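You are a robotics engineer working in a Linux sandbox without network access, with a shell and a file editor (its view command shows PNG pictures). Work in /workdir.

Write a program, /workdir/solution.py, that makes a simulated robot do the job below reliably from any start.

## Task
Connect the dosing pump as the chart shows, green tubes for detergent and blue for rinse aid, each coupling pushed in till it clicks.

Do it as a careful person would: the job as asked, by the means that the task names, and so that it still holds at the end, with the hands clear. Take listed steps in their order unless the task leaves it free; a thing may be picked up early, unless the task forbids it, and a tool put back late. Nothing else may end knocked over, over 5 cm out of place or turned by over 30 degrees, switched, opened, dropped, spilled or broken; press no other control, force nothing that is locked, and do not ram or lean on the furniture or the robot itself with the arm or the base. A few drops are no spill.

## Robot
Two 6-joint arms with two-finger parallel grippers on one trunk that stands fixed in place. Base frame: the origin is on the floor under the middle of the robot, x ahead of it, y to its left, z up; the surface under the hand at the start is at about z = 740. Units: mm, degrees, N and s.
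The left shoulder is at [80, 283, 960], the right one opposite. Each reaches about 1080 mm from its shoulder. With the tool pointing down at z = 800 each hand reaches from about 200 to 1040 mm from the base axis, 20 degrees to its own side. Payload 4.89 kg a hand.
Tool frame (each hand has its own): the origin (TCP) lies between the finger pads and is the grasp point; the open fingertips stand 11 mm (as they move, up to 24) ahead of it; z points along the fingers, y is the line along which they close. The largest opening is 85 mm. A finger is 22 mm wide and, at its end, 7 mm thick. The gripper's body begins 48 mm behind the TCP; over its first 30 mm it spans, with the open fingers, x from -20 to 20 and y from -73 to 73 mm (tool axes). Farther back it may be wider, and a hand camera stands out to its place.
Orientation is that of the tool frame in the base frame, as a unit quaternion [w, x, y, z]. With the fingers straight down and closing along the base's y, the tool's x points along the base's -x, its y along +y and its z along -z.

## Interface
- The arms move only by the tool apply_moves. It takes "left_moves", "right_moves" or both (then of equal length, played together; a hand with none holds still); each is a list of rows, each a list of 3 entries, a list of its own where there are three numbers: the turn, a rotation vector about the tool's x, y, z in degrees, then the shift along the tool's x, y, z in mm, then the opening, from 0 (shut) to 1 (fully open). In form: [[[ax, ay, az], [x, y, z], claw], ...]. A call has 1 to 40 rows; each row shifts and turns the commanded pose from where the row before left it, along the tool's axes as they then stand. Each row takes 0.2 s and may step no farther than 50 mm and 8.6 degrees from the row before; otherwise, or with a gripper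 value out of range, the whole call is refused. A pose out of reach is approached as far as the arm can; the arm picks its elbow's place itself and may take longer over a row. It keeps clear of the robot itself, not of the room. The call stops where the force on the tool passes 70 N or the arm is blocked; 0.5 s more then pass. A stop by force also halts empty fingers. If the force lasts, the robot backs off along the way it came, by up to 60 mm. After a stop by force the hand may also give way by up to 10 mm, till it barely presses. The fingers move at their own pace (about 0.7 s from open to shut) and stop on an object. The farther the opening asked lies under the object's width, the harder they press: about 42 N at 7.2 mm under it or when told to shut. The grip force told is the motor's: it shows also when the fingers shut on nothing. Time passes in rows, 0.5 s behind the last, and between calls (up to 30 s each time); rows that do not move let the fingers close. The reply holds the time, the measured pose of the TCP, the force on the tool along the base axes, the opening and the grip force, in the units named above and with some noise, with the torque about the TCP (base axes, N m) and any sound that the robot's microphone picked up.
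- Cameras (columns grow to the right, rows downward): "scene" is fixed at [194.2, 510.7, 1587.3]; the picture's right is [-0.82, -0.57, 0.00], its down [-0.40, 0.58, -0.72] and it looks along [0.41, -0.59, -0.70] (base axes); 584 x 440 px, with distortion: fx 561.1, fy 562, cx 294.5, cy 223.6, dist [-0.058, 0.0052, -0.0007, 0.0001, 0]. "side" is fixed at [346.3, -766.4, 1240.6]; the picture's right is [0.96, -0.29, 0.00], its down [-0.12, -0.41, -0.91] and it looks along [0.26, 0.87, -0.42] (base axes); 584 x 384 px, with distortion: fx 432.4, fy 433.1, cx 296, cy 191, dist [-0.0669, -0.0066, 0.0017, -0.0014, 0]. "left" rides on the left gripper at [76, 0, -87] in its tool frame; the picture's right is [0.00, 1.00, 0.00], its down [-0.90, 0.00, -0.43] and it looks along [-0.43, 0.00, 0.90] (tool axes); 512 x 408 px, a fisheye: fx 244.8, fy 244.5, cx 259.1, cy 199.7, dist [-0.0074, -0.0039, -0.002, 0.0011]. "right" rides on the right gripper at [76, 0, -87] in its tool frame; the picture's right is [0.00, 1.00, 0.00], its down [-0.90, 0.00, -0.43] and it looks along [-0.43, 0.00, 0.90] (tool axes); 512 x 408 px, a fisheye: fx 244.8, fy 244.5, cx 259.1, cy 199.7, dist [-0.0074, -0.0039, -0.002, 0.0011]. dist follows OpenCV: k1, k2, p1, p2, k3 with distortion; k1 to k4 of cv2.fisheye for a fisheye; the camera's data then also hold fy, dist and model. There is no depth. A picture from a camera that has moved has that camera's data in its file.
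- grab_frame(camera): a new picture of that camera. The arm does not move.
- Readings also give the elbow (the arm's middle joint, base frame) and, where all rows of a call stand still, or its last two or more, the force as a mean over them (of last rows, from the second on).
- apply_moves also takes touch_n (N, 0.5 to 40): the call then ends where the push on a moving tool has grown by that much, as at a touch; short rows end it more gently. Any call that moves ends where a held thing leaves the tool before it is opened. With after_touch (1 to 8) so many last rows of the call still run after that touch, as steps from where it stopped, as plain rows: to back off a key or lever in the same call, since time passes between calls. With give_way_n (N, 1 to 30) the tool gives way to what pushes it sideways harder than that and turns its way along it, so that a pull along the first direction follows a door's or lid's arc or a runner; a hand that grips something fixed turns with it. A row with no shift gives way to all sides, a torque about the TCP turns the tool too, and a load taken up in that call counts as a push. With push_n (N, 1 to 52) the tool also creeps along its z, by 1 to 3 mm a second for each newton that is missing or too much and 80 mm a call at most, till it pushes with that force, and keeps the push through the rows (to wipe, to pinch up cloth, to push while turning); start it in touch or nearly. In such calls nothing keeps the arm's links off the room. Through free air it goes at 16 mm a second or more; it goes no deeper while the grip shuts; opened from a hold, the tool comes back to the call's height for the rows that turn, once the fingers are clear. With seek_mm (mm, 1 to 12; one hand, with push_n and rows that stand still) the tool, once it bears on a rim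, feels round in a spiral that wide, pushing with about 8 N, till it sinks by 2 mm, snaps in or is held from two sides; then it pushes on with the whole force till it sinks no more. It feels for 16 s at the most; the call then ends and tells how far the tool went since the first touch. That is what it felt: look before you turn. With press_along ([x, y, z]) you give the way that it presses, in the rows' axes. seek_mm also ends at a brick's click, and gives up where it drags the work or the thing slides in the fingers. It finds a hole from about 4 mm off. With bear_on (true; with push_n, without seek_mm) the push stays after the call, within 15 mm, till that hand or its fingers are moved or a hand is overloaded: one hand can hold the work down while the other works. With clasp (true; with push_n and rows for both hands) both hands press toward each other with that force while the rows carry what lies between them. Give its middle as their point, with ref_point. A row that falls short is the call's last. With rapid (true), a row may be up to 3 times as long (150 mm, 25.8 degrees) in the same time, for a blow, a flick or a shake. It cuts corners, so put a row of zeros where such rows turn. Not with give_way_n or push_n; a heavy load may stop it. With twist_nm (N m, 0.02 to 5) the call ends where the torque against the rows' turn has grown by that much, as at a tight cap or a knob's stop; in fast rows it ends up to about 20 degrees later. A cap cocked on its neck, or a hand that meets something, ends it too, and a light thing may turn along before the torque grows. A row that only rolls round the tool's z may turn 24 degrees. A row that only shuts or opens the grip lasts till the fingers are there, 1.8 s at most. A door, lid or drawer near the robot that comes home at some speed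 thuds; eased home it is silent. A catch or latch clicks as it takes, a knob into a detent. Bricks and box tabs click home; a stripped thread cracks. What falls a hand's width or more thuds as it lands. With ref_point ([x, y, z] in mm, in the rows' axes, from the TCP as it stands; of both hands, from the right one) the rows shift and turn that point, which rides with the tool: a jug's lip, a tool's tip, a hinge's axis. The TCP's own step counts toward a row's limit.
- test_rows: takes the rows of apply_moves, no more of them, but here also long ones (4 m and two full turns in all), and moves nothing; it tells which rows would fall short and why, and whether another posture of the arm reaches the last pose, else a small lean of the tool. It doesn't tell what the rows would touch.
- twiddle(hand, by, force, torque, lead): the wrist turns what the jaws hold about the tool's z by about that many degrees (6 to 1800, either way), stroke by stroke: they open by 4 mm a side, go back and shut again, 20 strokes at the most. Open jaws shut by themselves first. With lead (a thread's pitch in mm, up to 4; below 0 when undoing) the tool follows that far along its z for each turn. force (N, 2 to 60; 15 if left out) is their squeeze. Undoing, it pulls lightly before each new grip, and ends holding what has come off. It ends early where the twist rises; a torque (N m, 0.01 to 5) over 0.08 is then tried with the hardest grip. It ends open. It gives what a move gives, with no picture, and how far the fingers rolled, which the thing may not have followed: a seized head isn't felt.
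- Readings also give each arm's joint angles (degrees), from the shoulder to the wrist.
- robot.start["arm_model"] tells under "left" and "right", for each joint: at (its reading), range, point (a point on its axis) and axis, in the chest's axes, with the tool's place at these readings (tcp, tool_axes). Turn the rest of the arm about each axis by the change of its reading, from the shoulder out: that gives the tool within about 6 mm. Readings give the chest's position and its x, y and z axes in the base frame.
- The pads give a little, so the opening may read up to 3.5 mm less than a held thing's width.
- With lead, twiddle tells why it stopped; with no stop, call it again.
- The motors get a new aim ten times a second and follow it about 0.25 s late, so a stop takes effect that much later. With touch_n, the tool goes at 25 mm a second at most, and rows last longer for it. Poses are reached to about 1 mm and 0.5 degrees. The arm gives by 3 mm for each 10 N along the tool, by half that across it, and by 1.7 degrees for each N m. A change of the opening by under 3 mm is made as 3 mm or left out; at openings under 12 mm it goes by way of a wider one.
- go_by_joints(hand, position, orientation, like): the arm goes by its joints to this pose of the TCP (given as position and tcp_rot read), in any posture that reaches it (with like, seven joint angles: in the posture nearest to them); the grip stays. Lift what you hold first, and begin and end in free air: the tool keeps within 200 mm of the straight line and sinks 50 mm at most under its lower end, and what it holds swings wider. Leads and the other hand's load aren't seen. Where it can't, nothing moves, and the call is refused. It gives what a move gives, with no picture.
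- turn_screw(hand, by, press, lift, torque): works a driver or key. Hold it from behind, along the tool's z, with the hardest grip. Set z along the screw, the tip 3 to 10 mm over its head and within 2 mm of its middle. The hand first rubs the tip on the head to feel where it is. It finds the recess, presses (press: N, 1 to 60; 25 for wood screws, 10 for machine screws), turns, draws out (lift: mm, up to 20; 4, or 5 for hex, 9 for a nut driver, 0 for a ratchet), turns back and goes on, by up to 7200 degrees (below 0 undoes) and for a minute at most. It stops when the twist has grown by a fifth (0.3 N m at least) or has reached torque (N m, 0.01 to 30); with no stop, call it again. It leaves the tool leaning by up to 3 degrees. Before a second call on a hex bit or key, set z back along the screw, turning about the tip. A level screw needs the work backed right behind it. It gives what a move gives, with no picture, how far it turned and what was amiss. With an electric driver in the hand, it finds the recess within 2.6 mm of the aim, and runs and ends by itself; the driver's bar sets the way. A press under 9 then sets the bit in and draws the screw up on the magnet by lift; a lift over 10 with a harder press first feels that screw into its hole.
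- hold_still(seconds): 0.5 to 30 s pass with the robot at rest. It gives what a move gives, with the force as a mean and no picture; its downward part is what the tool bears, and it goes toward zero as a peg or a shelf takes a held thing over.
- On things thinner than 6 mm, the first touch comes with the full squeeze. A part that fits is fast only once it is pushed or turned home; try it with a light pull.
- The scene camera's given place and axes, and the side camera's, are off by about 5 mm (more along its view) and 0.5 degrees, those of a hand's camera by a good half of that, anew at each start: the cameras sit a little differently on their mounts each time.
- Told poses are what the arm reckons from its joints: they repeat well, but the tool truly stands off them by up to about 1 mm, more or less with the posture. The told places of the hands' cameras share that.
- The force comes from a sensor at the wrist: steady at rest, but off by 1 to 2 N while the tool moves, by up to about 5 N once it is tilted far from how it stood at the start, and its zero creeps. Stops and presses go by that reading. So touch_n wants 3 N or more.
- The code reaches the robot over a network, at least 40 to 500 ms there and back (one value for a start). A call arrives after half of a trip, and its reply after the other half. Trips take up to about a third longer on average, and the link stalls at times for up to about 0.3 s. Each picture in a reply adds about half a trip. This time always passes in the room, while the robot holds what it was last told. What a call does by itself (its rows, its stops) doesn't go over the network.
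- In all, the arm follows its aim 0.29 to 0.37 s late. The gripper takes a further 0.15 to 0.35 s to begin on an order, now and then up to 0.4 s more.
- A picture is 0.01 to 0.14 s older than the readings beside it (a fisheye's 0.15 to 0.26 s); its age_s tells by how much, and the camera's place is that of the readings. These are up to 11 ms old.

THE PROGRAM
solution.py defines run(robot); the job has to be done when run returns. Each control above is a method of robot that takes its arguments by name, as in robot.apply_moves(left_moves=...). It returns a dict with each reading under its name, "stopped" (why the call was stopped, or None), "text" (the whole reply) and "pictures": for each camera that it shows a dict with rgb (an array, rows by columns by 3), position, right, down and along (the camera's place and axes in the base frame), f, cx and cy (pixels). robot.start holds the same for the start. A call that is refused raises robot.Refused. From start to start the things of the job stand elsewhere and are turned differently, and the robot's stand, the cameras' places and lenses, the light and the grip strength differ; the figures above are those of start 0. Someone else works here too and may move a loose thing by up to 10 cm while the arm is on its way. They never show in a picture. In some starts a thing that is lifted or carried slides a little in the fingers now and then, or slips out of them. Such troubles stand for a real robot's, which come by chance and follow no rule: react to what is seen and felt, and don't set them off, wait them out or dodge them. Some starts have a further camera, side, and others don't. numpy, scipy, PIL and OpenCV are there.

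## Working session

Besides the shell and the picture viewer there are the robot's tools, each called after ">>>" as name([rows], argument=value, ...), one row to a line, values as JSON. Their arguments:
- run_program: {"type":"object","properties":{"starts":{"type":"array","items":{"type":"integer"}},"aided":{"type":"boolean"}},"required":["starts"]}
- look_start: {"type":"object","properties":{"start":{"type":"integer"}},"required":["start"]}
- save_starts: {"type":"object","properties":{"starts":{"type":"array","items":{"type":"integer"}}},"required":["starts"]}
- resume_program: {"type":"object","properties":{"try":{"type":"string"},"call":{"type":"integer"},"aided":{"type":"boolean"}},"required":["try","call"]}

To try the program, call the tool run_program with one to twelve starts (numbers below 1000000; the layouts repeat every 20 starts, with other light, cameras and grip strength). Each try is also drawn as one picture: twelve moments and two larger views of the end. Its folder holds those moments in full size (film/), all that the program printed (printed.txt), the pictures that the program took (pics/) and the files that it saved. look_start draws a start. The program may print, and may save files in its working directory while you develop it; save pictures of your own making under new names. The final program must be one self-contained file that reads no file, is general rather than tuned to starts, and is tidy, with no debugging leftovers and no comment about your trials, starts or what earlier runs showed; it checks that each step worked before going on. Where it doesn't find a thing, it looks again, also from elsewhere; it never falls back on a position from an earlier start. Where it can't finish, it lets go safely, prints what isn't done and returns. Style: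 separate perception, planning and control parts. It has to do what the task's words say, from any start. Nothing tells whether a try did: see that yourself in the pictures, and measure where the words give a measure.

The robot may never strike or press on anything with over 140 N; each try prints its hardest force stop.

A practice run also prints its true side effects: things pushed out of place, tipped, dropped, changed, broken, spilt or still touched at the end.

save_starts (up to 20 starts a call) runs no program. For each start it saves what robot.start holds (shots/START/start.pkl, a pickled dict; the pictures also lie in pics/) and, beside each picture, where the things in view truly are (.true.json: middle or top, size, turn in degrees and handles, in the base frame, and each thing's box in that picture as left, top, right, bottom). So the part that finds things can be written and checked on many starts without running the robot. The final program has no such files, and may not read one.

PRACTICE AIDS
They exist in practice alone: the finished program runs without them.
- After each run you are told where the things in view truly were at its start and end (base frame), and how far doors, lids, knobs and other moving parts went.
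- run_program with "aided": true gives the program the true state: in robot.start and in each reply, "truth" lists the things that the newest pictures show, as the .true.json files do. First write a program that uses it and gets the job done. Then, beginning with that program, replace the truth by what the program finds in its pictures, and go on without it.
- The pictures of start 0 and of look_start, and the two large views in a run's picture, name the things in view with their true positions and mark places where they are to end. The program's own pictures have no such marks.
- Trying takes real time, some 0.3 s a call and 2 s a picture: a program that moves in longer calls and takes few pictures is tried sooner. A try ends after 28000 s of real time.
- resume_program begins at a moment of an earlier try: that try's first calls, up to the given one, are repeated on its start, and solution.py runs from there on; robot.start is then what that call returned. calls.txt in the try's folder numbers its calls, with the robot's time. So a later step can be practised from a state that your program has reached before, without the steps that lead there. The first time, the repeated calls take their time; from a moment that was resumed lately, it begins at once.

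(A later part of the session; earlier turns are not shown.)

```bash
cd /workdir; cat src/p0_head.py src/p1_view.py src/p2_row.py
```

```text
"""Connects the dosing pump: each box to its pump's IN, each OUT to its injector.

Parts: geometry, perception (hand cameras only), planning, control, and the job.
Units are mm, degrees and N, in the base frame unless a name says otherwise.
"""
import contextlib
import functools
import itertools
import math
from dataclasses import dataclass, replace

import cv2
import numpy as np
from scipy import ndimage
from scipy.spatial import cKDTree
from scipy.spatial.transform import Rotation

TABLE_Z = 740.0
FORWARD, LEFT, UP = np.eye(3)


# ----------------------------------------------------------------------------
# Geometry
# ----------------------------------------------------------------------------

def unit(v):
    v = np.asarray(v, float)
    return v / (np.linalg.norm(v, axis=-1, keepdims=True) + 1e-12)


def wrap(degrees):
    return (degrees + 180.0) % 360.0 - 180.0


def level(heading):
    """The level unit vector with this heading."""
    return np.array([math.cos(math.radians(heading)), math.sin(math.radians(heading)), 0.0])


def heading_of(v):
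    return math.degrees(math.atan2(v[1], v[0]))


def grid(*ticks):
    """Every combination of these coordinates, as rows."""
    return np.stack(np.meshgrid(*ticks, indexing="ij"), -1).reshape(-1, len(ticks))


def axes(heading, pitch=0.0):
    """Columns forward, left and up for headings and pitches (nose up is positive)."""
    h, p = np.broadcast_arrays(np.radians(heading), np.radians(pitch))
    ch, sh, cp, sp = np.cos(h), np.sin(h), np.cos(p), np.sin(p)
    rows = [[ch * cp, -sh, -ch * sp], [sh * cp, ch, -sh * sp], [sp, 0 * h, cp]]
    return np.stack([np.stack(row, -1) for row in rows], -2)


@dataclass
class Frame:
    """The place of a thing: its origin and the way that its x axis points."""
    origin: np.ndarray
    heading: float = 0.0
    pitch: float = 0.0

    @property
    def axes(self):
        return axes(self.heading, self.pitch)

    @property
    def forward(self):
        return self.axes[:, 0]

    def at(self, *point):
        return self.to_base(np.array(point, float))

    def to_base(self, points):
        return np.asarray(points, float) @ self.axes.T + self.origin

    def to_local(self, points):
        return (np.asarray(points, float) - self.origin) @ self.axes

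    def shifted(self, *point):
        return Frame(self.at(*point), self.heading, self.pitch)


@dataclass
class Block:
    """A box-shaped solid, by its limits in some frame."""
    frame: Frame
    low: tuple
    high: tuple

    def distance(self, points):
        local = self.frame.to_local(points)
        outside = np.maximum(self.low - local, local - self.high)
        return np.linalg.norm(np.maximum(outside, 0), axis=-1) + np.minimum(outside.max(-1), 0)


class Balls:
    """A solid made of equal balls."""

    def __init__(self, centres, radius):
        self.centres, self.radius = cKDTree(centres), radius

    def distance(self, points):
        return self.centres.query(points)[0] - self.radius


# ----------------------------------------------------------------------------
# Perception: pictures, and fitting outlines to them
# ----------------------------------------------------------------------------

def interpolate(image, pixels):
    pixels = np.asarray(pixels, float)
    flat = pixels.reshape(-1, 2)
    values = ndimage.map_coordinates(image, [flat[:, 1], flat[:, 0]], order=1, mode="nearest")
    return values.reshape(pixels.shape[:-1])


class View:
    """One fisheye picture, with the camera's place and axes in some frame."""

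    def __init__(self, picture, position, rotation):
        self.picture = picture
        self.position = np.asarray(position, float)
        self.rotation = rotation
        self.focal = np.array([picture["f"], picture.get("fy", picture["f"])])
        self.centre = np.array([picture["cx"], picture["cy"]])
        self.dist = np.asarray(picture["dist"], float)
        self.channels = {}

    def _stretch(self, angle):
        k, a = self.dist, angle * angle
        return 1 + a * (k[0] + a * (k[1] + a * (k[2] + a * k[3])))

    def project(self, points):
        q = (np.asarray(points, float) - self.position) @ self.rotation
        radius = np.hypot(q[..., 0], q[..., 1]) + 1e-9
        angle = np.arctan2(radius, q[..., 2])
        scale = angle * self._stretch(angle) / radius
        return q[..., :2] * scale[..., None] * self.focal + self.centre

    def ray(self, pixels):
        m = (np.asarray(pixels, float) - self.centre) / self.focal
        radius = np.linalg.norm(m, axis=-1, keepdims=True) + 1e-9
        angle = radius
        for _ in range(5):
            angle = radius / self._stretch(angle)
        return np.concatenate([m / radius * np.sin(angle), np.cos(angle)], -1) @ self.rotation.T

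    def channel(self, name):
        """'light' and 'dark' are log brightness; 'green' and 'blue' are 0 on anything grey
        and about 1 on a well lit tube; 'green hue' and 'blue hue' are so in shadow too."""
        if not self.channels:
            rgb = np.asarray(self.picture["rgb"], np.float32)
            high, low = rgb.max(2), rgb.min(2)
            grey = (high - low < 0.3 * high) & (high < 250) & (high > 0.6 * np.percentile(high, 75))
            white = np.median(rgb[grey], axis=0)
            cast = np.median(rgb[grey] / rgb[grey].mean(1, keepdims=True), axis=0)
            r, g, b = np.moveaxis(rgb / (cast * white.mean()), 2, 0).astype(np.float32)
            mean = (r + g + b) / 3
            green, blue = g - np.maximum(r, b), b - (r + g) / 2
            self.channels = {"light": np.log(mean + 0.08), "dark": -np.log(mean + 0.08),
                             "plain": mean, "shade": -mean,
                             "green": green / 0.3, "blue": blue / 0.45,
                             "green hue": green / (mean + 0.08) / 0.65,
                             "blue hue": blue / (mean + 0.08) / 0.85}
        return self.channels[name]

    def sample(self, name, pixels):
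        return interpolate(self.channel(name), pixels)


@dataclass
class Outline:
    """Points on edges of a thing, in its own frame, where a channel falls off outward."""
    channel: str
    points: np.ndarray
    tangents: np.ndarray
    outward: np.ndarray
    weight: float = 1.0


def segment(channel, start, end, outward, count=8, weight=1.0):
    points = np.linspace(start, end, count)
    tangents = np.tile(unit(np.subtract(end, start)), (count, 1))
    return Outline(channel, points, tangents, np.tile(unit(outward), (count, 1)), weight)


def arc(channel, centre, first, second, radius, span=(0, 360), count=20, weight=1.0):
    angle = np.radians(np.linspace(*span, 2 * count + 1)[1::2])[:, None]
    outward = np.cos(angle) * first + np.sin(angle) * second
    tangents = np.cos(angle) * second - np.sin(angle) * first
    return Outline(channel, centre + radius * outward, tangents, outward, weight)


def edge_contrasts(view, outline, frame, origins, rotations, reach):
    """The fall of the channel across each point of an outline, for many poses near a frame."""
    points = frame.to_base(outline.points)
    pixels = view.project(points)
    along = unit(view.project(points + 0.1 * outline.tangents @ frame.axes.T) - pixels)
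    normals = np.column_stack([along[:, 1], -along[:, 0]])
    out = view.project(points + 0.1 * outline.outward @ frame.axes.T) - pixels
    normals *= np.sign(np.sum(normals * out, 1, keepdims=True))
    pixels = view.project(outline.points @ rotations.transpose(0, 2, 1) + origins[:, None])
    steps = np.array([0.4, 1.0])[:, None, None, None] * reach * normals
    inside = view.sample(outline.channel, pixels - steps)
    return np.mean(inside - view.sample(outline.channel, pixels + steps), 0)


def contrast(view, outlines, frame, reach=2.0):
    """The mean fall across each outline with the thing at this frame."""
    return np.array([edge_contrasts(view, outline, frame, frame.origin[None], frame.axes[None],
                                    reach).mean() for outline in outlines])


def search(score_of, start, spread, rounds, samples):
    """The frame near start with the best score, by a cross-entropy search.

    spread is the doubt about start: forward, left, up, heading and pitch.
    """
    random = np.random.default_rng(0)
    frame, spread = start, np.asarray(spread, float)
    mean, cover = np.zeros(5), np.eye(5)
    for turn in range(rounds):
        tries = random.multivariate_normal(mean, cover, samples)
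        tries[0] = mean
        moves = tries * spread
        rotations = axes(start.heading + moves[:, 3], start.pitch + moves[:, 4])
        score = score_of(start.to_base(moves[:, :3]), rotations, frame, turn)
        score = score - 0.002 * abs(score.max()) * np.sum(tries ** 2, 1)
        best = tries[np.argsort(-score)[:samples // 8]]
        cover = 0.15 * cover + 0.85 * (best - mean).T @ (best - mean) / len(best) + 1e-9 * np.eye(5)
        mean = best.mean(0)
        move = mean * spread
        frame = Frame(start.to_base(move[:3]), start.heading + move[3], start.pitch + move[4])
    return frame


def fit(views, outlines_of, start, spread, reach=5.0, rounds=14, samples=200):
    """Moves a frame till the thing's outlines lie on the pictures' edges."""
    def score_of(origins, rotations, frame, turn):
        width = max(1.6, reach * 0.78 ** turn)
        return sum(outline.weight
                   * edge_contrasts(view, outline, frame, origins, rotations, width).sum(1)
                   for view in views for outline in outlines_of(view, frame))

    return search(score_of, start, spread, rounds, samples)


def finger_outlines(view=None, frame=None):
    """The edges of the open fingertips that stand against the background, in the tool frame."""
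    outlines = []
    for side in (1, -1):
        y = 42.6 * side
        outlines += [segment("shade", (8, y, 10.7), (-6, y, 10.7), (0, -side, 1), 12),
                     segment("shade", (-9.8, y, 5), (-9.8, y, -20), (-1, -side, 0), 16),
                     segment("shade", (9.8, y + 1.5 * side, 10.7), (9.8, y + 5 * side, 10.7), (1, 0, 1), 12)]
    return outlines


def camera_offset(picture, position, rotation):
    """How far a hand camera truly sits from its told place (tool frame), by the open fingers."""
    view = View(picture, position, rotation)
    frame = fit([view], finger_outlines, Frame(np.zeros(3)), (3, 3, 3, 0, 0), reach=9, rounds=18)
    return -frame.origin, contrast(view, finger_outlines(), frame).min()


@dataclass
class Patch:
    """A level region of a thing, in its own frame, where a channel is high (or low)."""
    channel: str
    height: float
    covers: object
    weight: float


class Plan:
    """A rectangle of the room seen from above, as a grid in some frame."""

    def __init__(self, frame, x_range, y_range, step):
        self.frame, self.step = frame, step
        self.corner = np.array([x_range[0], y_range[0]], float)
        self.grid = np.stack(np.meshgrid(np.arange(*x_range, step), np.arange(*y_range, step),
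                                         indexing="ij"), -1)

    def place(self, cells, z):
        flat = self.corner + self.step * np.asarray(cells, float)
        points = self.frame.to_base(np.concatenate([flat, 0 * flat[..., :1]], -1))
        points[..., 2] = z
        return points

    def cell(self, points):
        return (self.frame.to_local(points)[..., :2] - self.corner) / self.step

    def map(self, view, channel, z):
        points = self.place((self.grid - self.corner) / self.step, z)
        return view.sample(channel, view.project(points)).astype(np.float32)

    def match(self, views, patches, z, headings, size):
        """How well a thing's patches fit at each heading and cell, with its origin at height z."""
        maps = {key: np.mean([self.map(view, key[0], z + key[1]) for view in views], 0)
                for key in {(patch.channel, patch.height) for patch in patches}}
        ticks = self.step * np.arange(-(size // self.step), size // self.step + 1)
        offsets = np.stack(np.meshgrid(ticks, ticks, [0], indexing="ij"), -1)[:, :, 0]
        scores = []
        for heading in headings:
            x, y, _ = np.moveaxis(offsets @ axes(heading - self.frame.heading), -1, 0)
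            kernels = dict.fromkeys(maps, 0.0)
            for patch in patches:
                inside = patch.covers(x, y)
                kernels[patch.channel, patch.height] += patch.weight * inside / inside.sum()
            scores.append(sum(cv2.filter2D(maps[key], -1, kernel.astype(np.float32))
                              for key, kernel in kernels.items()))
        return np.array(scores)


def band(x_range, y_range):
    """The region between these limits of x and of the distance from the x axis."""
    return lambda x, y: ((x_range[0] <= x) & (x <= x_range[1])
                         & (y_range[0] <= abs(y)) & (abs(y) <= y_range[1]))


# ----------------------------------------------------------------------------
# Perception: the pump, the injectors and the boxes
# ----------------------------------------------------------------------------
# A port's frame lies in its mouth and points into it. The pump's frame lies likewise in the
# middle of its front, and a box's frame is that of its port.

COLOURS = {"green": 1, "blue": -1}
CONNECTIONS = (("box", "IN"), ("injector", "OUT"))
PARTNER = {one: other for pair in CONNECTIONS for one, other in (pair, pair[::-1])}
PORT_HEIGHT, RAIL = 40.0, 114.0
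HEAD_SPACING, PORT_SPACING, INJECTOR_SPACING = 116.0, 52.0, 400.0
BOX_LOW, BOX_HIGH = np.array([0.0, -55.0, -40.0]), np.array([110.0, 55.0, 130.0])
BOX_PRINT_LINE = 57.0


def obstacles(pump, boxes):
    """The pump, the injectors, the rail and chart behind them, the bench's left wall, the boxes."""
    injectors = [Block(pump.shifted(0, side * INJECTOR_SPACING / 2, 0), (0, -24, -40), (114, 24, 33))
                 for side in (1, -1)]
    return [Block(pump, (0, -113, -40), (114, 113, 34)), Block(pump, (24, -94, 0), (96, 94, 56)),
            *injectors, Block(pump, (RAIL - 2, -520, -40), (135, 520, 20)),
            Block(pump, (125, -270, -40), (330, 270, 240)),
            Block(pump, (-900, 655, -800), (600, 800, 1200)),
            *(Block(box, BOX_LOW, BOX_HIGH) for box in boxes)]


def pump_patches():
    patches = []
    for colour, side in COLOURS.items():
        def ring(inner, outer, middle=side * HEAD_SPACING / 2):
            return lambda x, y: abs(np.hypot(x - 60, y - middle) - (inner + outer) / 2) <= (
                outer - inner) / 2

        def strip(near, far, middle=side * HEAD_SPACING / 2):
            return lambda x, y: band((near, far), (0, 38))(x, y - middle)

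        hue = colour + " hue"
        patches += [Patch(hue, 53, ring(27, 34), 1.0), Patch(hue, 53, ring(0, 20), -1.0),
                    Patch(hue, 33, strip(10, 21), 1.0), Patch(hue, 33, strip(-2, 5), -1.0)]
    return patches


def spot_pump(views):
    """The pump's rough frame from far pictures, by its heads and name plates; None if unseen."""
    plan = Plan(Frame(np.zeros(3)), (350, 1050), (-450, 450), 3.0)
    headings = np.arange(-30, 31, 3)
    z = TABLE_Z + PORT_HEIGHT
    scores = plan.match(views, pump_patches(), z, headings, 130)
    turn, *cell = np.unravel_index(scores.argmax(), scores.shape)
    return Frame(plan.place(cell, z), headings[turn]) if scores.max() > 0.9 else None


def hole_outline(y=0.0, radius=4.7):
    return arc("dark", y * LEFT, LEFT, UP, radius, count=16)


def label_outlines(channel, y, z, half_width, half_height):
    outlines = []
    for side in (1, -1):
        row, column = z + side * half_height, y + side * half_width
        outlines += [segment(channel, (0, y - 0.9 * half_width, row),
                             (0, y + 0.9 * half_width, row), side * UP, 5),
                     segment(channel, (0, column, z - 0.8 * half_height),
                             (0, column, z + 0.8 * half_height), side * LEFT, 3)]
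    return outlines


def pump_port_places(colour):
    return [COLOURS[colour] * HEAD_SPACING / 2 + side * PORT_SPACING / 2 for side in (1, -1)]


def pump_outlines(view=None, frame=None):
    return [outline for colour in COLOURS for y in pump_port_places(colour)
            for outline in [hole_outline(y), *label_outlines(colour, y, 22, 14.5, 7)]]


def injector_outlines(view=None, frame=None):
    return [hole_outline(radius=4.2), *label_outlines("light", 0, 21.5, 21, 7)]


def measure(views, outlines_of, guess, spread):
    """A thing's frame from near pictures; None if its outlines don't show there."""
    frame = fit(views, outlines_of, guess, spread, reach=7, rounds=20, samples=300)
    seen = max(contrast(view, outlines_of(view, frame), frame).mean() for view in views)
    return frame if seen > 0.25 else None


def measure_hole(view, port):
    """A port's frame, set right sideways by a near picture of its hole; None if that doesn't show."""
    hole = fit([view], lambda *_: [hole_outline()], port, (0, 2.5, 2.5, 0, 0))
    offset = port.to_local(hole.origin)
    seen = contrast(view, [hole_outline()], hole)[0] > 0.3 and np.abs(offset).max() < 5
    return port.shifted(0, offset[1], 0) if seen else None


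def reads_out(views, port):
    """How much the label over a pump's port looks like the longer word, OUT, rather than IN."""
    y, z = np.meshgrid(np.linspace(8.5, 12, 8), np.linspace(18.5, 25.5, 8))
    flanks = np.stack([0 * y, y, z], -1)
    flanks = port.to_base([flanks, flanks * [1, -1, 1]])
    return np.median([view.sample("plain", view.project(flanks)).mean() for view in views])


def box_hits(origins, rotations, eye, rays):
    """For many poses of a box: which rays meet its coloured faces, and which its white front."""
    start = np.einsum("pi,pij->jp", eye - origins, rotations)[..., None].astype(np.float32)
    way = rotations.transpose(2, 0, 1).astype(np.float32) @ rays.T + np.float32(1e-9)
    first, second = ((np.float32(limit)[:, None, None] - start) / way
                     for limit in (BOX_LOW, BOX_HIGH))
    entry = np.minimum(first, second)
    distance = entry.max(0)
    hit = distance < np.maximum(first, second).min(0)
    white = (entry[0] == distance) & (start[2] + distance * way[2] < BOX_PRINT_LINE)
    return hit & ~white, hit & white


def spot_box(views, colour, guess, spread):
    """A box's frame by the shape of its coloured faces; None if it isn't there."""
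    sights = []
    for view in views:
        rows, columns = view.channel("plain").shape
        pixels = np.mgrid[2:columns:4, 2:rows:4].reshape(2, -1).T
        rays = view.ray(pixels)
        tinted = np.clip(2.5 * view.sample(colour + " hue", pixels), 0, 1)
        to_box = guess.at(55, 0, 45) - view.position
        near = np.linalg.norm(np.cross(rays, to_box), axis=1) < 120 + 2.5 * max(spread[:2])
        keep = near & (rays @ to_box > 0) & ((tinted > 0.5) | (view.sample("plain", pixels) > 0.45))
        sights.append((view.position, rays[keep].astype(np.float32), 2 * tinted[keep] - 1))

    def agreement(origins, rotations):
        gain, count = 0, 0
        for eye, rays, tinted in sights:
            coloured, white = box_hits(origins, rotations, eye, rays)
            gain = gain + coloured @ tinted - white @ np.maximum(tinted, 0)
            count = count + coloured.sum(1)
        return gain, count

    frame = search(lambda origins, rotations, *_: agreement(origins, rotations)[0], guess, spread,
                   rounds=14, samples=160)
    gain, count = agreement(frame.origin[None], frame.axes[None])
    return frame if count[0] > 100 and gain[0] > 0.65 * count[0] else None
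```

```bash
cd /workdir; cat src/p3_tubes.py src/p4_plan.py
```

```text
# ----------------------------------------------------------------------------
# Perception: the tubes and their couplings
# ----------------------------------------------------------------------------
# A coupling's frame lies in the front of its barrel and points to its tip, so a coupling that
# is pushed home has the frame of its port.

TIP_LENGTH, BARREL_LENGTH, BARREL_RADIUS = 14.0, 26.0, 8.0
TUBE_LENGTH, TUBE_RADIUS = 500.0, 3.0
TRACE_STEP = 8.0
BENCH_FRONT = -290.0


@dataclass(eq=False)
class End:
    """One end of a tube: its coupling, the port that this sits in, the tube's way from it and
    its other end. Where the coupling doesn't show, the frame is where the tube is lost."""
    frame: Frame
    port: str = None
    path: np.ndarray = None
    other: "End" = None
    shown: bool = True

    @classmethod
    def lost(cls, path, other=None):
        heading = heading_of(path[0] - path[min(2, len(path) - 1)])
        return cls(Frame(path[0], heading).shifted(BARREL_LENGTH, 0, 0), None, path, other, False)

    @property
    def curl(self):
        """1 if the tube bends round to the coupling's left, else -1."""
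        steps = np.diff(np.vstack([self.frame.origin, self.path]), axis=0)
        return 1 if wrap(np.diff([heading_of(step) for step in steps])).sum() < 0 else -1


class Sight:
    """Several views taken together, which tell where in space there is tube of a colour."""

    def __init__(self, views, pump, boxes):
        self.views, self.pump = views, pump
        self.solids = obstacles(pump, boxes)
        self.tints = {colour: [] for colour in COLOURS}
        for view in views:
            rows, columns = view.channel("plain").shape
            rays = view.ray(grid(range(rows), range(columns))[:, ::-1]).astype(np.float32)
            on_box = sum(box_hits(box.origin[None], box.axes[None], view.position, rays)[0]
                         for box in boxes)
            unknown = ndimage.binary_dilation(on_box.reshape(rows, columns), iterations=3,
                                              border_value=1)
            raw = {colour: np.maximum(view.channel(colour), view.channel(colour + " hue"))
                   for colour in COLOURS}
            for colour, other in itertools.permutations(COLOURS):
                tinted = raw[colour][(raw[colour] > 0.3) & ~unknown]
                full = np.clip(np.percentile(tinted, 70), 0.55, 0.9) if len(tinted) else 0.85
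                self.tints[colour].append(np.where(unknown | (raw[other] > 0.35), np.nan,
                                                   np.clip(raw[colour] / full, 0, 1)))

    def tint(self, colour, points):
        """From 0 (bare) to 1 (tube): the least and the mean that the views make of these points."""
        tints = np.array([interpolate(tint, view.project(points))
                          for view, tint in zip(self.views, self.tints[colour])])
        known = np.isfinite(tints)
        least = np.where(known, tints, 1).min(0)
        mean = np.where(known, tints, 0).sum(0) / np.maximum(known.sum(0), 1)
        trust = np.minimum(known.sum(0) / 2, 1)
        return trust * np.array([least, mean]) + (1 - trust) * 0.3

    def support(self, colour, points):
        return self.tint(colour, points).mean(0)

    def in_solid(self, points, margin):
        return np.min([block.distance(points) for block in self.solids], 0) < margin

    def holds_tube(self, points):
        """Whether a tube of either colour shows at these points from every side."""
        return np.max([self.tint(colour, points)[0] for colour in COLOURS], 0) > 0.4


def coupling_outlines(colour, view, frame):
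    """The barrel's sides, front and rear shoulders, as this view sees them."""
    eye = frame.to_local(view.position)
    near = unit(eye * [0, 1, 1])
    across = np.cross(near, FORWARD)
    graze = BARREL_RADIUS / np.linalg.norm(eye[1:])
    outlines = []
    for side in (across, -across):
        rim = BARREL_RADIUS * (side + graze * near)
        outlines.append(segment(colour, rim - 3.7 * FORWARD, rim - 22.7 * FORWARD, side))
    if eye[0] < 0:
        front = [arc(colour, -2 * FORWARD, near, across, 7.7, (-70, 70), 9)]
    else:
        front = [arc(colour, -FORWARD, -near, side, 7.5, (42, 75), 2) for side in (across, -across)]
        front.append(arc(colour, -FORWARD, near, across, 4.5, (-50, 50), 5))
    outlines.append(Outline(colour, np.vstack([part.points for part in front]),
                            np.vstack([part.tangents for part in front]), np.tile(FORWARD, (9, 1))))
    sight = unit(eye + 24 * FORWARD)
    back = unit(np.cross(np.cross(sight, -FORWARD), sight))
    turn = np.radians([25, 40, 55])[:, None]
    outward = np.vstack([np.cos(turn) * side + np.sin(turn) * back for side in (across, -across)])
    rims = np.stack([x * FORWARD + radius * unit(outward * [0, 1, 1])
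                     for x, radius in ((-24.2, 8), (-26.2, 6.8), (-27.7, 5))])
    shoulders = rims[np.argmax(np.sum(rims * outward, 2), 0), np.arange(6)]
    return outlines + [Outline(colour, shoulders, np.cross(outward, sight), outward)]


def measure_coupling(views, colour, guess, spread, reach=7, rounds=18):
    """A coupling's frame near a guess; None if its outline doesn't show there."""
    def outlines_of(view, frame):
        return coupling_outlines(colour, view, frame)

    frame = fit(views, outlines_of, guess, spread, reach, rounds)
    seen = contrast(views[-1], outlines_of(views[-1], frame), frame)
    return frame if seen.mean() > 0.2 else None


COUPLING_TEMPLATE = (
    (grid((-20, -15, -10, -5), (-5, 0, 5), [0]), 1.0),
    (grid((-29, -34, -40), [0], [0]), 0.3),
    (grid((6, 9, 12), (-1.5, 1.5), [0]), -0.8),
    (grid((5, 10), (-6.5, 6.5), [0]), -0.3),
    (grid((-20, -12, -4), (-11.5, 11.5), [0]), -0.3))


def likeness(sight, colour, origins, rotations):
    """How much the views look like a loose coupling at each of many poses; 1.3 at best."""
    score = -0.003 * abs(origins[:, 2] - TABLE_Z - BARREL_RADIUS) - 0.3 * rotations[:, 2, 0] ** 2
    for part, weight in COUPLING_TEMPLATE:
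        least, mean = sight.tint(colour, part @ rotations.transpose(0, 2, 1) + origins[:, None])
        score = score + weight * ((least + mean) / 2 if weight > 0 else mean).mean(1)
    return score


def spot_couplings(sight, colour):
    """The frames of what look like loose couplings, with their likeness, the likeliest first."""
    middles = sight.pump.to_base(grid(np.arange(-330, 110, 3), np.arange(-600, 660, 3),
                                      np.arange(BARREL_RADIUS, 70, 8) - PORT_HEIGHT))
    for offsets in ([(0, 0, 0)], [(4, 0, 0), (-4, 0, 0), (0, 4, 0), (0, -4, 0)]):
        middles = middles[np.mean([sight.support(colour, middles + o) for o in offsets], 0) > 0.65]
    middles = middles[~sight.in_solid(middles, 4)]
    headings = np.arange(0, 360, 15)
    scores = np.array([likeness(sight, colour, middles + 12 * level(heading), axes([heading]))
                       for heading in headings])
    found = []
    while scores.size and scores.max() > 0.6 and len(found) < 10:
        turn, index = np.unravel_index(scores.argmax(), scores.shape)
        guess = Frame(middles[index], headings[turn]).shifted(12, 0, 0)
        frame = search(lambda origins, rotations, *_: likeness(sight, colour, origins, rotations),
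                       guess, (3, 2, 4, 8, 8), rounds=8, samples=120)
        if all(np.linalg.norm((other.at(-12, 0, 0) - frame.at(-12, 0, 0))[:2]) > 12 for _, other in found):
            found.append((likeness(sight, colour, frame.origin[None], frame.axes[None])[0], frame))
        scores[:, np.linalg.norm((middles - middles[index]) * [1, 1, 0.3], axis=1) < 11] = 0
    return sorted(found, key=lambda pair: -pair[0])


def is_occupied(sight, colour, port):
    barrel = port.to_base(grid((-22, -17, -12, -7), (-4, 0, 4), [0]))
    return sight.support(colour, barrel).mean() > 0.7


def trace(sight, colour, coupling, taken=(), beam=300):
    """The likeliest ways of a tube from a coupling, shy of the points that other tubes have
    taken: the ways' points, their last directions and their scores."""
    others = cKDTree(np.reshape(taken, (-1, 3)))
    bends = grid((-28, -16, -7, 0, 7, 16, 28), (-12, 0, 12))
    stiffness = (bends[:, 0] / 40) ** 2 + (bends[:, 1] / 45) ** 2
    paths = coupling.at(-BARREL_LENGTH, 0, 0)[None, None]
    angles, scores = np.array([[coupling.heading + 180, -coupling.pitch]]), np.zeros(1)
    for _ in range(round((TUBE_LENGTH - 2 * BARREL_LENGTH) / TRACE_STEP)):
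        angles = (angles[:, None] + bends).reshape(-1, 2)
        parents = np.repeat(np.arange(len(paths)), len(bends))
        points = paths[parents, -1] + TRACE_STEP * axes(*angles.T)[:, :, 0]
        height = points[:, 2] - TABLE_Z - TUBE_RADIUS
        lying = (height < 0) & (sight.pump.to_local(points)[:, 0] > BENCH_FRONT)
        points[lying, 2], angles[lying, 1], height[lying] = TABLE_Z + TUBE_RADIUS, 0, 0
        scores = ((scores[:, None] - stiffness).ravel() + sight.support(colour, points)
                  - sight.in_solid(points, -3) - 0.7 * (others.query(points)[0] < 6)
                  - 0.003 * abs(height) - (angles[:, 1] / 120) ** 2)
        order = np.argsort(-scores)
        cells = np.column_stack([points / [4, 4, 8], wrap(angles) / 18]).round().astype(np.int64)
        firsts = np.unique(cells[order] @ 1000 ** np.arange(5), return_index=True)[1]
        keep = order[np.sort(firsts)[:beam]]
        paths = np.concatenate([paths[parents[keep]], points[keep, None]], 1)
        angles, scores = angles[keep], scores[keep]
    return paths, axes(*angles.T)[:, :, 0], scores


def link(traced, coupling):
    """The traced way that best runs into the back of this coupling, and its score, 1 at best."""
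    paths, directions, scores = traced
    gaps = np.linalg.norm((paths[:, -1] - coupling.at(-BARREL_LENGTH, 0, 0)) * [1, 1, 0.5], axis=1)
    scores = scores - 0.4 * np.maximum(gaps - 5, 0) - 6 * (1 - directions @ coupling.forward)
    return paths[scores.argmax()], scores.max() / paths.shape[1]


def follow_tube(sight, colour, coupling, taken):
    """A tube's way from a coupling, for as far as it shows."""
    paths, _, scores = trace(sight, colour, coupling, taken)
    path = paths[scores.argmax()]
    return path[:max(np.cumsum(sight.support(colour, path) - 0.45).argmax() + 1, 3)]


def stray_tube(sight, colour, taken):
    """The way of a piece of tube that no coupling led to; None if there is none."""
    points = sight.pump.to_base(grid(np.arange(BENCH_FRONT, 110, 3), np.arange(-600, 660, 3),
                                     [TUBE_RADIUS - PORT_HEIGHT]))
    points = points[sight.tint(colour, points)[0] > 0.5]
    points = points[~sight.in_solid(points, 3) & (cKDTree(taken).query(points)[0] > 18)]
    if len(points) < 15:
        return None
    start = points[np.linalg.norm(points - points.mean(0), axis=1).argmax()]
    near = points[np.linalg.norm(points - start, axis=1) < 30].mean(0)
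    return follow_tube(sight, colour, End.lost(np.array([start, near])).frame, taken)


def find_links(sight, colour, ends):
    """For the pairs of ends that a tube may join: its way, and how well that is borne out."""
    traces = [trace(sight, colour, end.frame) for end in ends]
    links = {}
    for i, j in itertools.combinations(range(len(ends)), 2):
        (forth, one), (back, other) = link(traces[i], ends[j].frame), link(traces[j], ends[i].frame)
        score = 0.75 * max(one, other) + 0.25 * max(min(one, other), 0.3)
        if (ends[i].port, ends[j].port) in PARTNER.items():
            score = max(score, 0.45) + 0.12
        if score > 0.52:
            links[ends[i], ends[j]] = (forth if one > other else back[::-1], score - 0.45)
    return links


def likeliest_tubes(merits, links):
    """The linked pairs, two at most, and the lone ends that best explain what shows."""
    def lone_ends(pairs):
        rest = [end for end in merits if merits[end] > 0 and not any(end in pair for pair in pairs)]
        return rest[:4 - 2 * len(pairs)]

    def worth(pairs):
        total = sum(merits[end] for end in itertools.chain(lone_ends(pairs), *pairs))
        if len(pairs) == 2:
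            total -= 0.5 * np.mean(cKDTree(links[pairs[0]][0]).query(links[pairs[1]][0])[0] < 5)
        return total + sum(links[pair][1] for pair in pairs)

    pairs = max((pairs for count in range(3) for pairs in itertools.combinations(links, count)
                 if len(set(itertools.chain(*pairs))) == 2 * count), key=worth)
    return pairs, lone_ends(pairs)


def points_of(ends):
    """Points along the tubes and couplings of these ends."""
    barrels = [end.frame.to_base(grid((-18, -10, -2), [0], [0])) for end in ends if end.shown]
    return np.vstack([np.empty((0, 3)), *barrels, *(end.path for end in ends)])


def see_ends(sight, colour, ports):
    """The ends of a colour's tubes, each with the tube's way from it and its other end."""
    merits = {End(port, name): 1.0 for name, port in ports.items() if is_occupied(sight, colour, port)}
    barrels = cKDTree(np.reshape([end.frame.at(-12, 0, 0) for end in merits], (-1, 3)))
    for score, frame in spot_couplings(sight, colour):
        if score > 0.85 and len(merits) < 7 and barrels.query(frame.at(-12, 0, 0))[0] > 16:
            merits[End(frame)] = score - 1.08
    links = find_links(sight, colour, list(merits))
    pairs, lone = likeliest_tubes(merits, links)
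    ends = []
    for one, other in pairs:
        one.other, one.path = other, links[one, other][0]
        other.other, other.path = one, one.path[::-1]
        ends += [one, other]
    taken = points_of(ends)
    for end in lone:
        end.path = follow_tube(sight, colour, end.frame, taken)
    if len(pairs) == 1 and len(lone) == 2:
        lone[0].other, lone[1].other = lone[::-1]
        return ends + lone
    for end in lone:
        end.other = End.lost(end.path[::-1], end)
        ends += [end, end.other]
    path = stray_tube(sight, colour, points_of(ends)) if len(ends) < 4 else None
    if path is not None:
        end = End.lost(path)
        end.other = End.lost(path[::-1], end)
        ends += [end, end.other]
    return ends


# ----------------------------------------------------------------------------
# Planning: poses, reach and clearance
# ----------------------------------------------------------------------------

GRASP_TILT = 28.0
GRASP_BEHIND_FRONT = 15.0
GRASP_REACH = 20.5
CAMERA_PLACE = np.array([76.0, 0.0, -86.7])
CAMERA_AXES = np.array([[0.0, -0.9027, -0.4303], [1.0, 0.0, 0.0], [0.0, -0.4303, 0.9027]])
FULL_OPENING = 85.0
LINK_RADIUS, LINK_CLEARANCE = 45.0, 70.0


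@dataclass
class Pose:
    """A tool's TCP, the heading that it leans toward, and its lean from straight down.
    The fingers close across that heading, and the camera is behind them."""
    position: np.ndarray
    heading: float = 0.0
    tilt: float = 0.0

    @classmethod
    def of(cls, position, rotation):
        heading = wrap(heading_of(rotation[:, 1]) - 90.0)
        tilt = math.atan2(rotation[:, 2] @ level(heading), -rotation[2, 2])
        return cls(position, heading, math.degrees(tilt))

    @classmethod
    def looking_from(cls, eye, heading, tilt):
        pose = cls(eye, heading, tilt)
        return pose.moved(-pose.rotation @ CAMERA_PLACE)

    @classmethod
    def holding(cls, coupling):
        """The pose that has a coupling's barrel between the fingertips."""
        pose = cls(coupling.at(-GRASP_BEHIND_FRONT, 0, 0), wrap(coupling.heading),
                   GRASP_TILT + coupling.pitch)
        return pose.moved(-GRASP_REACH * pose.rotation[:, 2])

    @property
    def coupling(self):
        """The frame of a coupling that is held in this pose."""
        middle = self.position + GRASP_REACH * self.rotation[:, 2]
        return Frame(middle, self.heading, self.tilt - GRASP_TILT).shifted(GRASP_BEHIND_FRONT, 0, 0)

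    @property
    def rotation(self):
        forward, left, up = axes(self.heading, self.tilt).T
        return np.column_stack([-forward, left, -up])

    def moved(self, shift):
        return Pose(self.position + shift, self.heading, self.tilt)

    def at_height(self, z):
        return self.moved((z - self.position[2]) * UP)

    def toward(self, other, step, turn):
        """The poses on the straight way to another, at most step and turn apart."""
        shift, swing, lean = (other.position - self.position, other.heading - self.heading,
                              other.tilt - self.tilt)
        count = math.ceil(max(np.linalg.norm(shift) / step, math.hypot(swing, lean) / turn, 1))
        return [Pose(self.position + t * shift, self.heading + t * swing, self.tilt + t * lean)
                for t in np.arange(1, count + 1) / count]


class Kinematics:
    """One arm's joints, from the robot's own model of them."""

    def __init__(self, start, side):
        model = start["arm_model"][side]
        self.real = np.linalg.norm(model["axis"], axis=1) > 0.5
        chest = np.array(start["chest axes"])
        self.rest, self.limits = np.array(model["at"])[self.real], np.array(model["range"])[self.real]
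        self.points = np.array(model["point"])[self.real] @ chest + start["chest position"]
        self.axes = unit(np.array(model["axis"])[self.real] @ chest)
        self.tcp = np.array(model["tcp"]) @ chest + start["chest position"]
        self.tool = (np.array(model["tool_axes"]) @ chest).T

    def forward(self, joints):
        """The TCP, the tool's axes, and each joint's point and axis."""
        turns = Rotation.from_rotvec(self.axes * np.radians(joints - self.rest)[:, None]).as_matrix()
        rotation, shift, points, directions = np.eye(3), np.zeros(3), [], []
        for point, axis, turn in zip(self.points, self.axes, turns):
            points.append(rotation @ point + shift)
            directions.append(rotation @ axis)
            rotation = rotation @ turn
            shift = points[-1] - rotation @ point
        return (rotation @ self.tcp + shift, rotation @ self.tool, np.array(points),
                np.array(directions))

    def solve(self, pose, joints):
        """The joints near the given ones that reach a pose, and their points; None if none do."""
        for _ in range(12):
            tcp, tool, points, directions = self.forward(joints)
            turn = Rotation.from_matrix(pose.rotation @ tool.T).as_rotvec()
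            error = np.concatenate([pose.position - tcp, 300 * turn])
            if np.linalg.norm(error) < 1.0:
                spare = np.minimum(joints - self.limits[:, 0], self.limits[:, 1] - joints)
                return (joints, points) if spare.min() > 4 else None
            jacobian = np.hstack([np.cross(directions, tcp - points), 300 * directions]).T
            change = np.linalg.solve(jacobian.T @ jacobian + 100 * np.eye(6), jacobian.T @ error)
            joints = joints + np.clip(np.degrees(change), -20, 20)
        return None

    def reaches(self, joints, start, goal):
        """Whether the arm can go straight from one pose to another, the room aside."""
        for pose in start.toward(goal, 80, 25):
            solution = self.solve(pose, joints)
            if solution is None:
                return False
            joints = solution[0]
        return True


@functools.cache
def hand_points(opening):
    """Points on the hand's surface, in the tool frame."""
    half = opening / 2
    parts = [((-11, 11), half + 8, (-12, 23)), ((-18, 18), half + 28, (-48, -12)),
             ((-20, 20), 62 + opening / 8, (-97, -48)), ((-55, -30), 18, (-118, -80)),
             ((35, 98), 15, (-115, -79)), ((-42, 42), 42, (-200, -97)), ((-55, 55), 55, (-300, -200))]
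    points = []
    for x, y, z in parts:
        ticks = [np.linspace(low, high, 2 + int((high - low) / 14)) for low, high in (x, (-y, y), z)]
        grid = np.stack(np.meshgrid(*ticks, indexing="ij"), -1)
        shell = np.ones(grid.shape[:3], bool)
        shell[1:-1, 1:-1, 1:-1] = False
        points.append(grid[shell])
    return np.vstack(points)


def hand_at(pose, opening):
    return hand_points(round(opening)) @ pose.rotation.T + pose.position


def links_through(points):
    """Points along the forearm and the wrist, from the points of the joints."""
    return np.linspace(points[2:5], points[3:6], 10).reshape(-1, 3)


class Planner:
    """Tells which ways an arm can take among the obstacles."""

    def __init__(self, kinematics, obstacles=()):
        self.kinematics, self.obstacles = kinematics, obstacles

    def clearance(self, pose, opening):
        points = hand_at(pose, opening)
        return min((solid.distance(points).min() for solid in self.obstacles), default=np.inf)

    def room_taken(self, joints, poses, opening):
        """The solids that this arm fills at these nearby poses."""
        solutions = filter(None, (self.kinematics.solve(pose, joints) for pose in poses))
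        return [Balls(np.vstack([hand_at(pose, opening) for pose in poses]), 0),
                *(Balls(links_through(points), LINK_RADIUS) for _, points in solutions)]

    def joints_after(self, joints, poses, opening, margin):
        """The joints at the end of a way through these poses; None if it is barred."""
        for start, end in zip(poses, poses[1:]):
            for pose in start.toward(end, 25, 10):
                solution = self.kinematics.solve(pose, joints)
                if solution is None or self.clearance(pose, opening) < margin:
                    return None
                joints, points = solution
                links = links_through(points)
                if any(solid.distance(links).min() < LINK_CLEARANCE for solid in self.obstacles):
                    return None
        return joints

    def route(self, joints, start, goal, opening, height):
        """Up, across and down, no lower than this height: the poses and the last joints, or None."""
        margin = min(10, self.clearance(start, opening) - 1, self.clearance(goal, opening) - 1)
        lowest = max(height, min(start.position[2], goal.position[2]))
        for z in (lowest, lowest + 50, lowest + 120, lowest + 200):
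            rise, fall = (pose.at_height(max(z, pose.position[2])) for pose in (start, goal))
            middles = [[], [replace(rise, position=fall.position)], [replace(fall, position=rise.position)]]
            for middle in middles:
                poses = [start, rise, *middle, fall, goal]
                end = self.joints_after(joints, poses, opening, margin)
                if end is not None:
                    return poses[1:], end
        return None
```

```bash
cd /workdir; cat src/p5_steps.py src/p6_ctrl.py
```

```text
# ----------------------------------------------------------------------------
# Planning: what to do next
# ----------------------------------------------------------------------------

PICK_OPENING = 30.0
FINGER_REACH = 24.0
LIFT, HOVER = 25.0, 22.0
CLEAR_Z = TABLE_Z + 215.0
LYING_Z = TABLE_Z + BARREL_RADIUS

BESIDE_BARREL = grid(range(-31, 0, 5), (-25, -21, -18, -15, 15, 18, 21, 25), (-5, 1))
BESIDE_TUBE = grid(range(-12, 13, 4), (-24, -20, -16, -12, 12, 16, 20, 24), [0])
ROUND_COUPLING = grid(range(-70, 26, 5), range(-35, 36, 5), [-5])


@dataclass
class Plug:
    end: End
    port: str


@dataclass
class Unplug:
    end: End


@dataclass
class Shift:
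    """Takes a tube by its body and moves it, to bring an end within reach."""
    grip: Pose
    way: list
    goal: Pose


def way_onto_box(planner, joints, start, box, side, other_arm):
    """A way for the far hand, shut, to just over a box's top, as wide of the other arm as may be;
    None if there is none."""
    wary = Planner(planner.kinematics, [*planner.obstacles, *other_arm])
    goals = []
    for x, heading, tilt in grid((30, 55, 80), (60, 75, 90), (45, 60)):
        tips = Pose(box.at(x, -22 * side, BOX_HIGH[2] + HOVER + 10), side * heading, tilt)
        goals.append(tips.moved(-FINGER_REACH * tips.rotation[:, 2]))
    beside = Planner(planner.kinematics, other_arm)
    for goal in sorted(goals, key=lambda goal: -beside.clearance(goal, 0)):
        if wary.clearance(goal, 0) > 8 and planner.kinematics.reaches(joints, start, goal):
            route = wary.route(joints, start, goal, 0, CLEAR_Z)
            if route:
                return route[0]
    return None


class Chooser:
    """Picks the next step for one colour from what a survey showed."""

    def __init__(self, planner, joints, pose, sight, ends, foreign, failures):
        self.planner, self.joints, self.pose = planner, joints, pose
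        self.sight, self.ends, self.foreign = sight, ends, foreign
        self.failures = cKDTree(np.reshape(failures, (-1, 3)))
        self.seated = {end.port: end for end in ends if end.port}

    def connected(self, latched):
        """The connections that are made."""
        return [(one, other) for one, other in CONNECTIONS
                if {one, other} <= latched & set(self.seated) and self.seated[one].other.port == other]

    def steps(self, ports, latched):
        """The steps that would help, the best first."""
        for name, end in self.seated.items():
            partner = self.seated.get(PARTNER[name])
            if name not in latched or end.other.port not in (None, PARTNER[name]):
                yield Unplug(end)
                return
            if partner and partner is not end.other:
                yield Unplug(partner if end.other.shown else end)
                return
        loose = [end for end in self.ends if not end.port]
        trailing = [end for end in loose if end.other.port]
        for end in trailing:
            if self.can_pick(end):
                yield Plug(end, PARTNER[end.other.port])
        free_pairs = [pair for pair in CONNECTIONS if not set(pair) & set(self.seated)]
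        if free_pairs and not trailing:
            firsts = [self.first_plug(end, free_pairs[0], ports) for end in loose if self.can_pick(end)]
            yield from (step for _, step in sorted(firsts, key=lambda option: option[0]))
        for ends in (trailing, loose):
            shifts = [option for option in map(self.shift, ends) if option]
            yield from (step for _, step in sorted(shifts, key=lambda option: option[0]))

    def first_plug(self, end, pair, ports):
        """The port of a pair for which the tube needn't cross itself, with a cost. The outer
        port is the better one, as the other end then comes to lie in the open middle."""
        name = min(pair, key=lambda name: end.curl * self.sight.pump.to_local(ports[name].origin)[1])
        from_row = -self.sight.pump.to_local(end.frame.origin)[0]
        return 0.3 * from_row + 60 * (name != pair[0]) + 40 * (not end.other.shown), Plug(end, name)

    def apart_from(self, end):
        return [other for other in self.ends if other not in (end, end.other)]

    def crossed(self, end, frame, half_length, skip):
        """Whether a tube lies in or over the place where the fingers go down."""
        own = end.path[np.abs(np.arange(len(end.path)) - skip) > 5]
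        others = points_of(self.apart_from(end))
        barrel = end.other.frame.to_base(grid((-18, -10, -2), [0], [0]))
        local = frame.to_local(np.vstack([own, others, barrel, self.foreign]))
        return np.any((abs(local[:, 0]) < half_length) & (abs(local[:, 1]) < 26))

    def reach(self, pose):
        """The joints with which the arm stands at a grasping pose; None if it can't get there."""
        if self.failures.query(pose.position)[0] < 8 or self.planner.clearance(pose, PICK_OPENING) < 3:
            return None
        route = self.planner.route(self.joints, self.pose, pose, PICK_OPENING, CLEAR_Z)
        return route and route[1]

    def can_pick(self, end):
        frame = replace(end.frame, pitch=0)
        lying = Frame(np.append(frame.origin[:2], LYING_Z), frame.heading)
        return (end.shown and abs(end.frame.pitch) < 15 and frame.origin[2] < LYING_Z + 25
                and self.sight.pump.to_local(frame.origin)[0] > BENCH_FRONT
                and self.sight.holds_tube(lying.to_base(BESIDE_BARREL)).sum() < 2
                and not self.crossed(end, frame.shifted(-GRASP_BEHIND_FRONT - 2, 0, 0), 20, 0)
                and self.reach(Pose.holding(frame)) is not None)

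    def free_places(self):
        """Frames in which a coupling would lie in the open, with its tube along the bench."""
        pump = self.sight.pump
        tubes = cKDTree(np.vstack([points_of(self.ends), self.foreign])[:, :2])
        places = []
        for x, y, turn in grid(range(-230, -95, 26), range(-420, 421, 28), (-90, -65, -40, 40, 65, 90)):
            place = Frame(pump.at(x, y, BARREL_RADIUS - PORT_HEIGHT), pump.heading + turn)
            tail = place.at(-170, 0, 0)
            if (BENCH_FRONT < pump.to_local(tail)[0] and abs(pump.to_local(tail)[1]) < 490
                    and tubes.query(place.to_base([(-5, 0, 0), (-40, 0, 0)])[:, :2])[0].min() > 42):
                places.append(place)
        return places

    def is_good_place(self, place):
        pose = Pose.holding(place)
        return (not self.sight.holds_tube(place.to_base(ROUND_COUPLING)).any()
                and self.planner.clearance(pose, PICK_OPENING) > 20
                and all(self.planner.kinematics.reaches(self.joints, self.pose, replace(pose, heading=h))
                        for h in (pose.heading - 20, pose.heading + 20)))

    @staticmethod
    def tethered(end, behind, point):
        """The nearest place to a point that the tube can reach, this far behind a loose end."""
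        if not end.other.port:
            return point
        anchor = end.other.frame.at(-60, 0, 0)
        slack = 0.85 * (len(end.path) * TRACE_STEP + 2 * BARREL_LENGTH - behind - 60)
        return anchor + unit(point - anchor) * np.clip(slack, 0, np.linalg.norm(point - anchor))

    def has_slack(self, end, behind, point):
        return np.allclose(self.tethered(end, behind, point), point)

    def place_for(self, end, coupling):
        """The nearest good place to lay down a held coupling; None if there is none."""
        def cost(place):
            return np.linalg.norm(place.origin - coupling.origin) + abs(wrap(place.heading - coupling.heading))

        return next((place for place in sorted(self.free_places, key=cost)
                     if self.has_slack(end, 0, place.origin) and self.is_good_place(place)), None)

    def grips(self, end):
        """The places at which the tube can be taken near an end, each with its cost and its
        distance behind that end, the best first."""
        options = []
        for index in range(2, min(len(end.path) - 2, 40)):
            frame = Frame(end.path[index], heading_of(end.path[index - 2] - end.path[index + 2]))
            behind = BARREL_LENGTH + index * TRACE_STEP
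            if (frame.origin[2] < TABLE_Z + 18
                    and self.sight.pump.to_local(frame.origin)[0] > BENCH_FRONT + 12):
                frame.origin = np.append(frame.origin[:2], TABLE_Z + TUBE_RADIUS)
                hemmed = (self.sight.holds_tube(frame.to_base(BESIDE_TUBE)).sum() > 1
                          or self.crossed(end, frame, 18, index))
                options.append((behind + 300 * hemmed, behind, frame))
        return sorted(options, key=lambda option: option[0])

    def shift(self, end):
        """The least move that brings an end to a good place, with its cost; None if there is none."""
        for cost, behind, frame in self.grips(end):
            for flip in (0, 180):
                grip = Pose(frame.origin + (FINGER_REACH - TUBE_RADIUS) * UP,
                            wrap(frame.heading + flip))
                joints = self.reach(grip) if abs(grip.heading) < 150 else None
                if joints is None:
                    continue
                for more, step, place in self.moves(end, frame, behind, grip)[:60]:
                    if (self.is_good_place(place) and self.planner.clearance(step.goal, PICK_OPENING) > 8
                            and self.planner.joints_after(joints, [grip, *step.way, step.goal],
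                                                          PICK_OPENING, 2) is not None):
                        return cost + 0.5 * more, step
        return None

    def moves(self, end, frame, behind, grip):
        """The shifts from a grip that lay the end at free places, each with its cost and that
        place, the best first. An end that hangs over the bench's edge is hoisted on the way."""
        pump, hoist = self.sight.pump, 0.0
        ahead = Frame(frame.to_local(end.frame.origin), wrap(end.frame.heading - frame.heading))
        if pump.to_local(end.frame.origin)[0] < BENCH_FRONT:
            hoist = TUBE_LENGTH - TRACE_STEP * np.sum(pump.to_local(end.path)[:, 0] > BENCH_FRONT)
            ahead = Frame(min(hoist + 20, 200) * FORWARD)
        others = np.vstack([self.foreign, points_of(self.apart_from(end))])
        raised = cKDTree(others[others[:, 2] > TABLE_Z + 14, :2])
        options = []
        for place in self.free_places:
            turn = wrap(place.heading - ahead.heading - frame.heading)
            point = Frame(place.origin, frame.heading + turn).to_base(-ahead.origin)
            goal = Pose(np.append(point[:2], grip.position[2]), grip.heading + turn)
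            if pump.to_local(point)[0] > BENCH_FRONT + 30 and self.has_slack(end, behind, point):
                top = replace(goal, position=self.tethered(end, behind, goal.position + (LIFT + hoist) * UP))
                snags = raised.query(np.linspace(grip.position, goal.position, 20)[:, :2])[0].min() < 20
                cost = (np.linalg.norm(goal.position - grip.position) + 150 * snags
                        + abs(turn) * (0.5 + behind / 100))
                way = [grip.moved(LIFT * UP), top, goal.moved(LIFT * UP)]
                options.append((cost, Shift(grip, way, goal), place))
        return sorted(options, key=lambda option: option[0])


# ----------------------------------------------------------------------------
# Control
# ----------------------------------------------------------------------------

GIVE_PER_NEWTON = 0.33


class Setback(Exception):
    """A step didn't work; the job looks again and goes on from what it sees."""


class Arm:
    """One arm with its gripper and camera."""

    def __init__(self, robot, side, readings):
        self.robot, self.side, self.readings = robot, side, readings
        self.planner = Planner(Kinematics(robot.start, side))
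        self.opening = FULL_OPENING
        self.camera_place = CAMERA_PLACE
        self.heard = ""

    def read(self, name):
        return np.array(self.readings[f"{self.side}_{name}"], float)

    @property
    def rotation(self):
        return Rotation.from_quat(np.roll(self.read("tcp_rot"), -1)).as_matrix()

    @property
    def pose(self):
        return Pose.of(self.read("position"), self.rotation)

    @property
    def joints(self):
        return self.read("joint angles")[self.planner.kinematics.real]

    @property
    def width(self):
        return float(self.read("gripper_width"))

    def look(self):
        """A picture, after a rest, as pictures are older than the readings beside them."""
        self.robot.hold_still(seconds=0.5)
        reply = self.robot.grab_frame(camera=self.side)
        self.readings.update(reply)
        picture = reply["pictures"][self.side]
        u, _, vt = np.linalg.svd(np.column_stack([picture[k] for k in ("right", "down", "along")]))
        tool = u @ vt @ CAMERA_AXES.T
        return View(picture, self.read("position") + tool @ self.camera_place, u @ vt)

    def play(self, rows, **options):
        """Runs rows; tells why they were stopped, if they were."""
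        for first in range(0, len(rows), 40):
            reply = self.robot.apply_moves(**{self.side + "_moves": rows[first:first + 40]}, **options)
            self.readings.update(reply)
            self.heard += "".join(line for line in reply["text"].splitlines() if "heard" in line)
            if reply["stopped"]:
                return reply["stopped"]
        return None

    def rows_through(self, poses, step, turn):
        rows, last, rotation = [], self.pose, self.rotation
        for goal in poses:
            if rows and np.allclose(goal.position, last.position) and np.allclose(goal.rotation, rotation):
                continue
            for pose in last.toward(goal, step, turn):
                swing = Rotation.from_matrix(rotation.T @ pose.rotation).as_rotvec(degrees=True)
                rows.append([swing.tolist(), ((pose.position - last.position) @ rotation).tolist(),
                             self.opening / FULL_OPENING])
                last, rotation = pose, pose.rotation
        return rows

    def follow(self, poses, step=45.0, turn=8.0, **options):
        """Goes straight from pose to pose; tells why it was stopped, if it was."""
        return self.play(self.rows_through(poses, step, turn), **options)

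    def go(self, *poses, **options):
        """Goes through free air."""
        if not poses:
            return
        for way in (poses, poses[-1:]):
            stopped = self.follow(way, **options)
            if stopped:
                raise Setback(f"the {self.side} arm was stopped: {stopped}")
            if np.linalg.norm(self.pose.position - poses[-1].position) < 4:
                return
        raise Setback(f"the {self.side} arm fell short")

    def settle(self, pose):
        """Makes up for what the last move missed; small moves overshoot, so only in part."""
        miss = pose.position - self.pose.position
        if np.linalg.norm(miss) > 0.7:
            self.go(pose.moved(-0.4 * unit(miss)))

    def route(self, goal, *heights):
        """The poses of a way round the obstacles, at the first of these least heights that has one."""
        for height in heights:
            route = self.planner.route(self.joints, self.pose, goal, max(self.width, self.opening), height)
            if route:
                return route[0]
        raise Setback(f"the {self.side} arm finds no clear way")

    def travel(self, goal, height):
        self.go(*self.route(goal, height))

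    def still_rows(self, count):
        return [[[0, 0, 0], [0, 0, 0], self.opening / FULL_OPENING]] * count

    def grip(self, opening):
        self.opening = opening
        self.play(self.still_rows(1))

    def push(self, direction, force, *poses, **options):
        """Presses in a direction with a force, while the tool slowly turns through these poses."""
        rows = self.rows_through(poses, 1.0, 0.7) + self.still_rows(5)
        return self.play(rows, push_n=force, press_along=(direction @ self.rotation).tolist(), **options)

    def ease_off(self, direction):
        """Takes back what the arm has given under a push, so that it won't spring on when freed."""
        load = -self.read("ft_force") @ direction
        if load > 3:
            back = -GIVE_PER_NEWTON * (load - 1) * direction @ self.rotation
            self.play([[[0, 0, 0], back.tolist(), self.opening / FULL_OPENING]])
```

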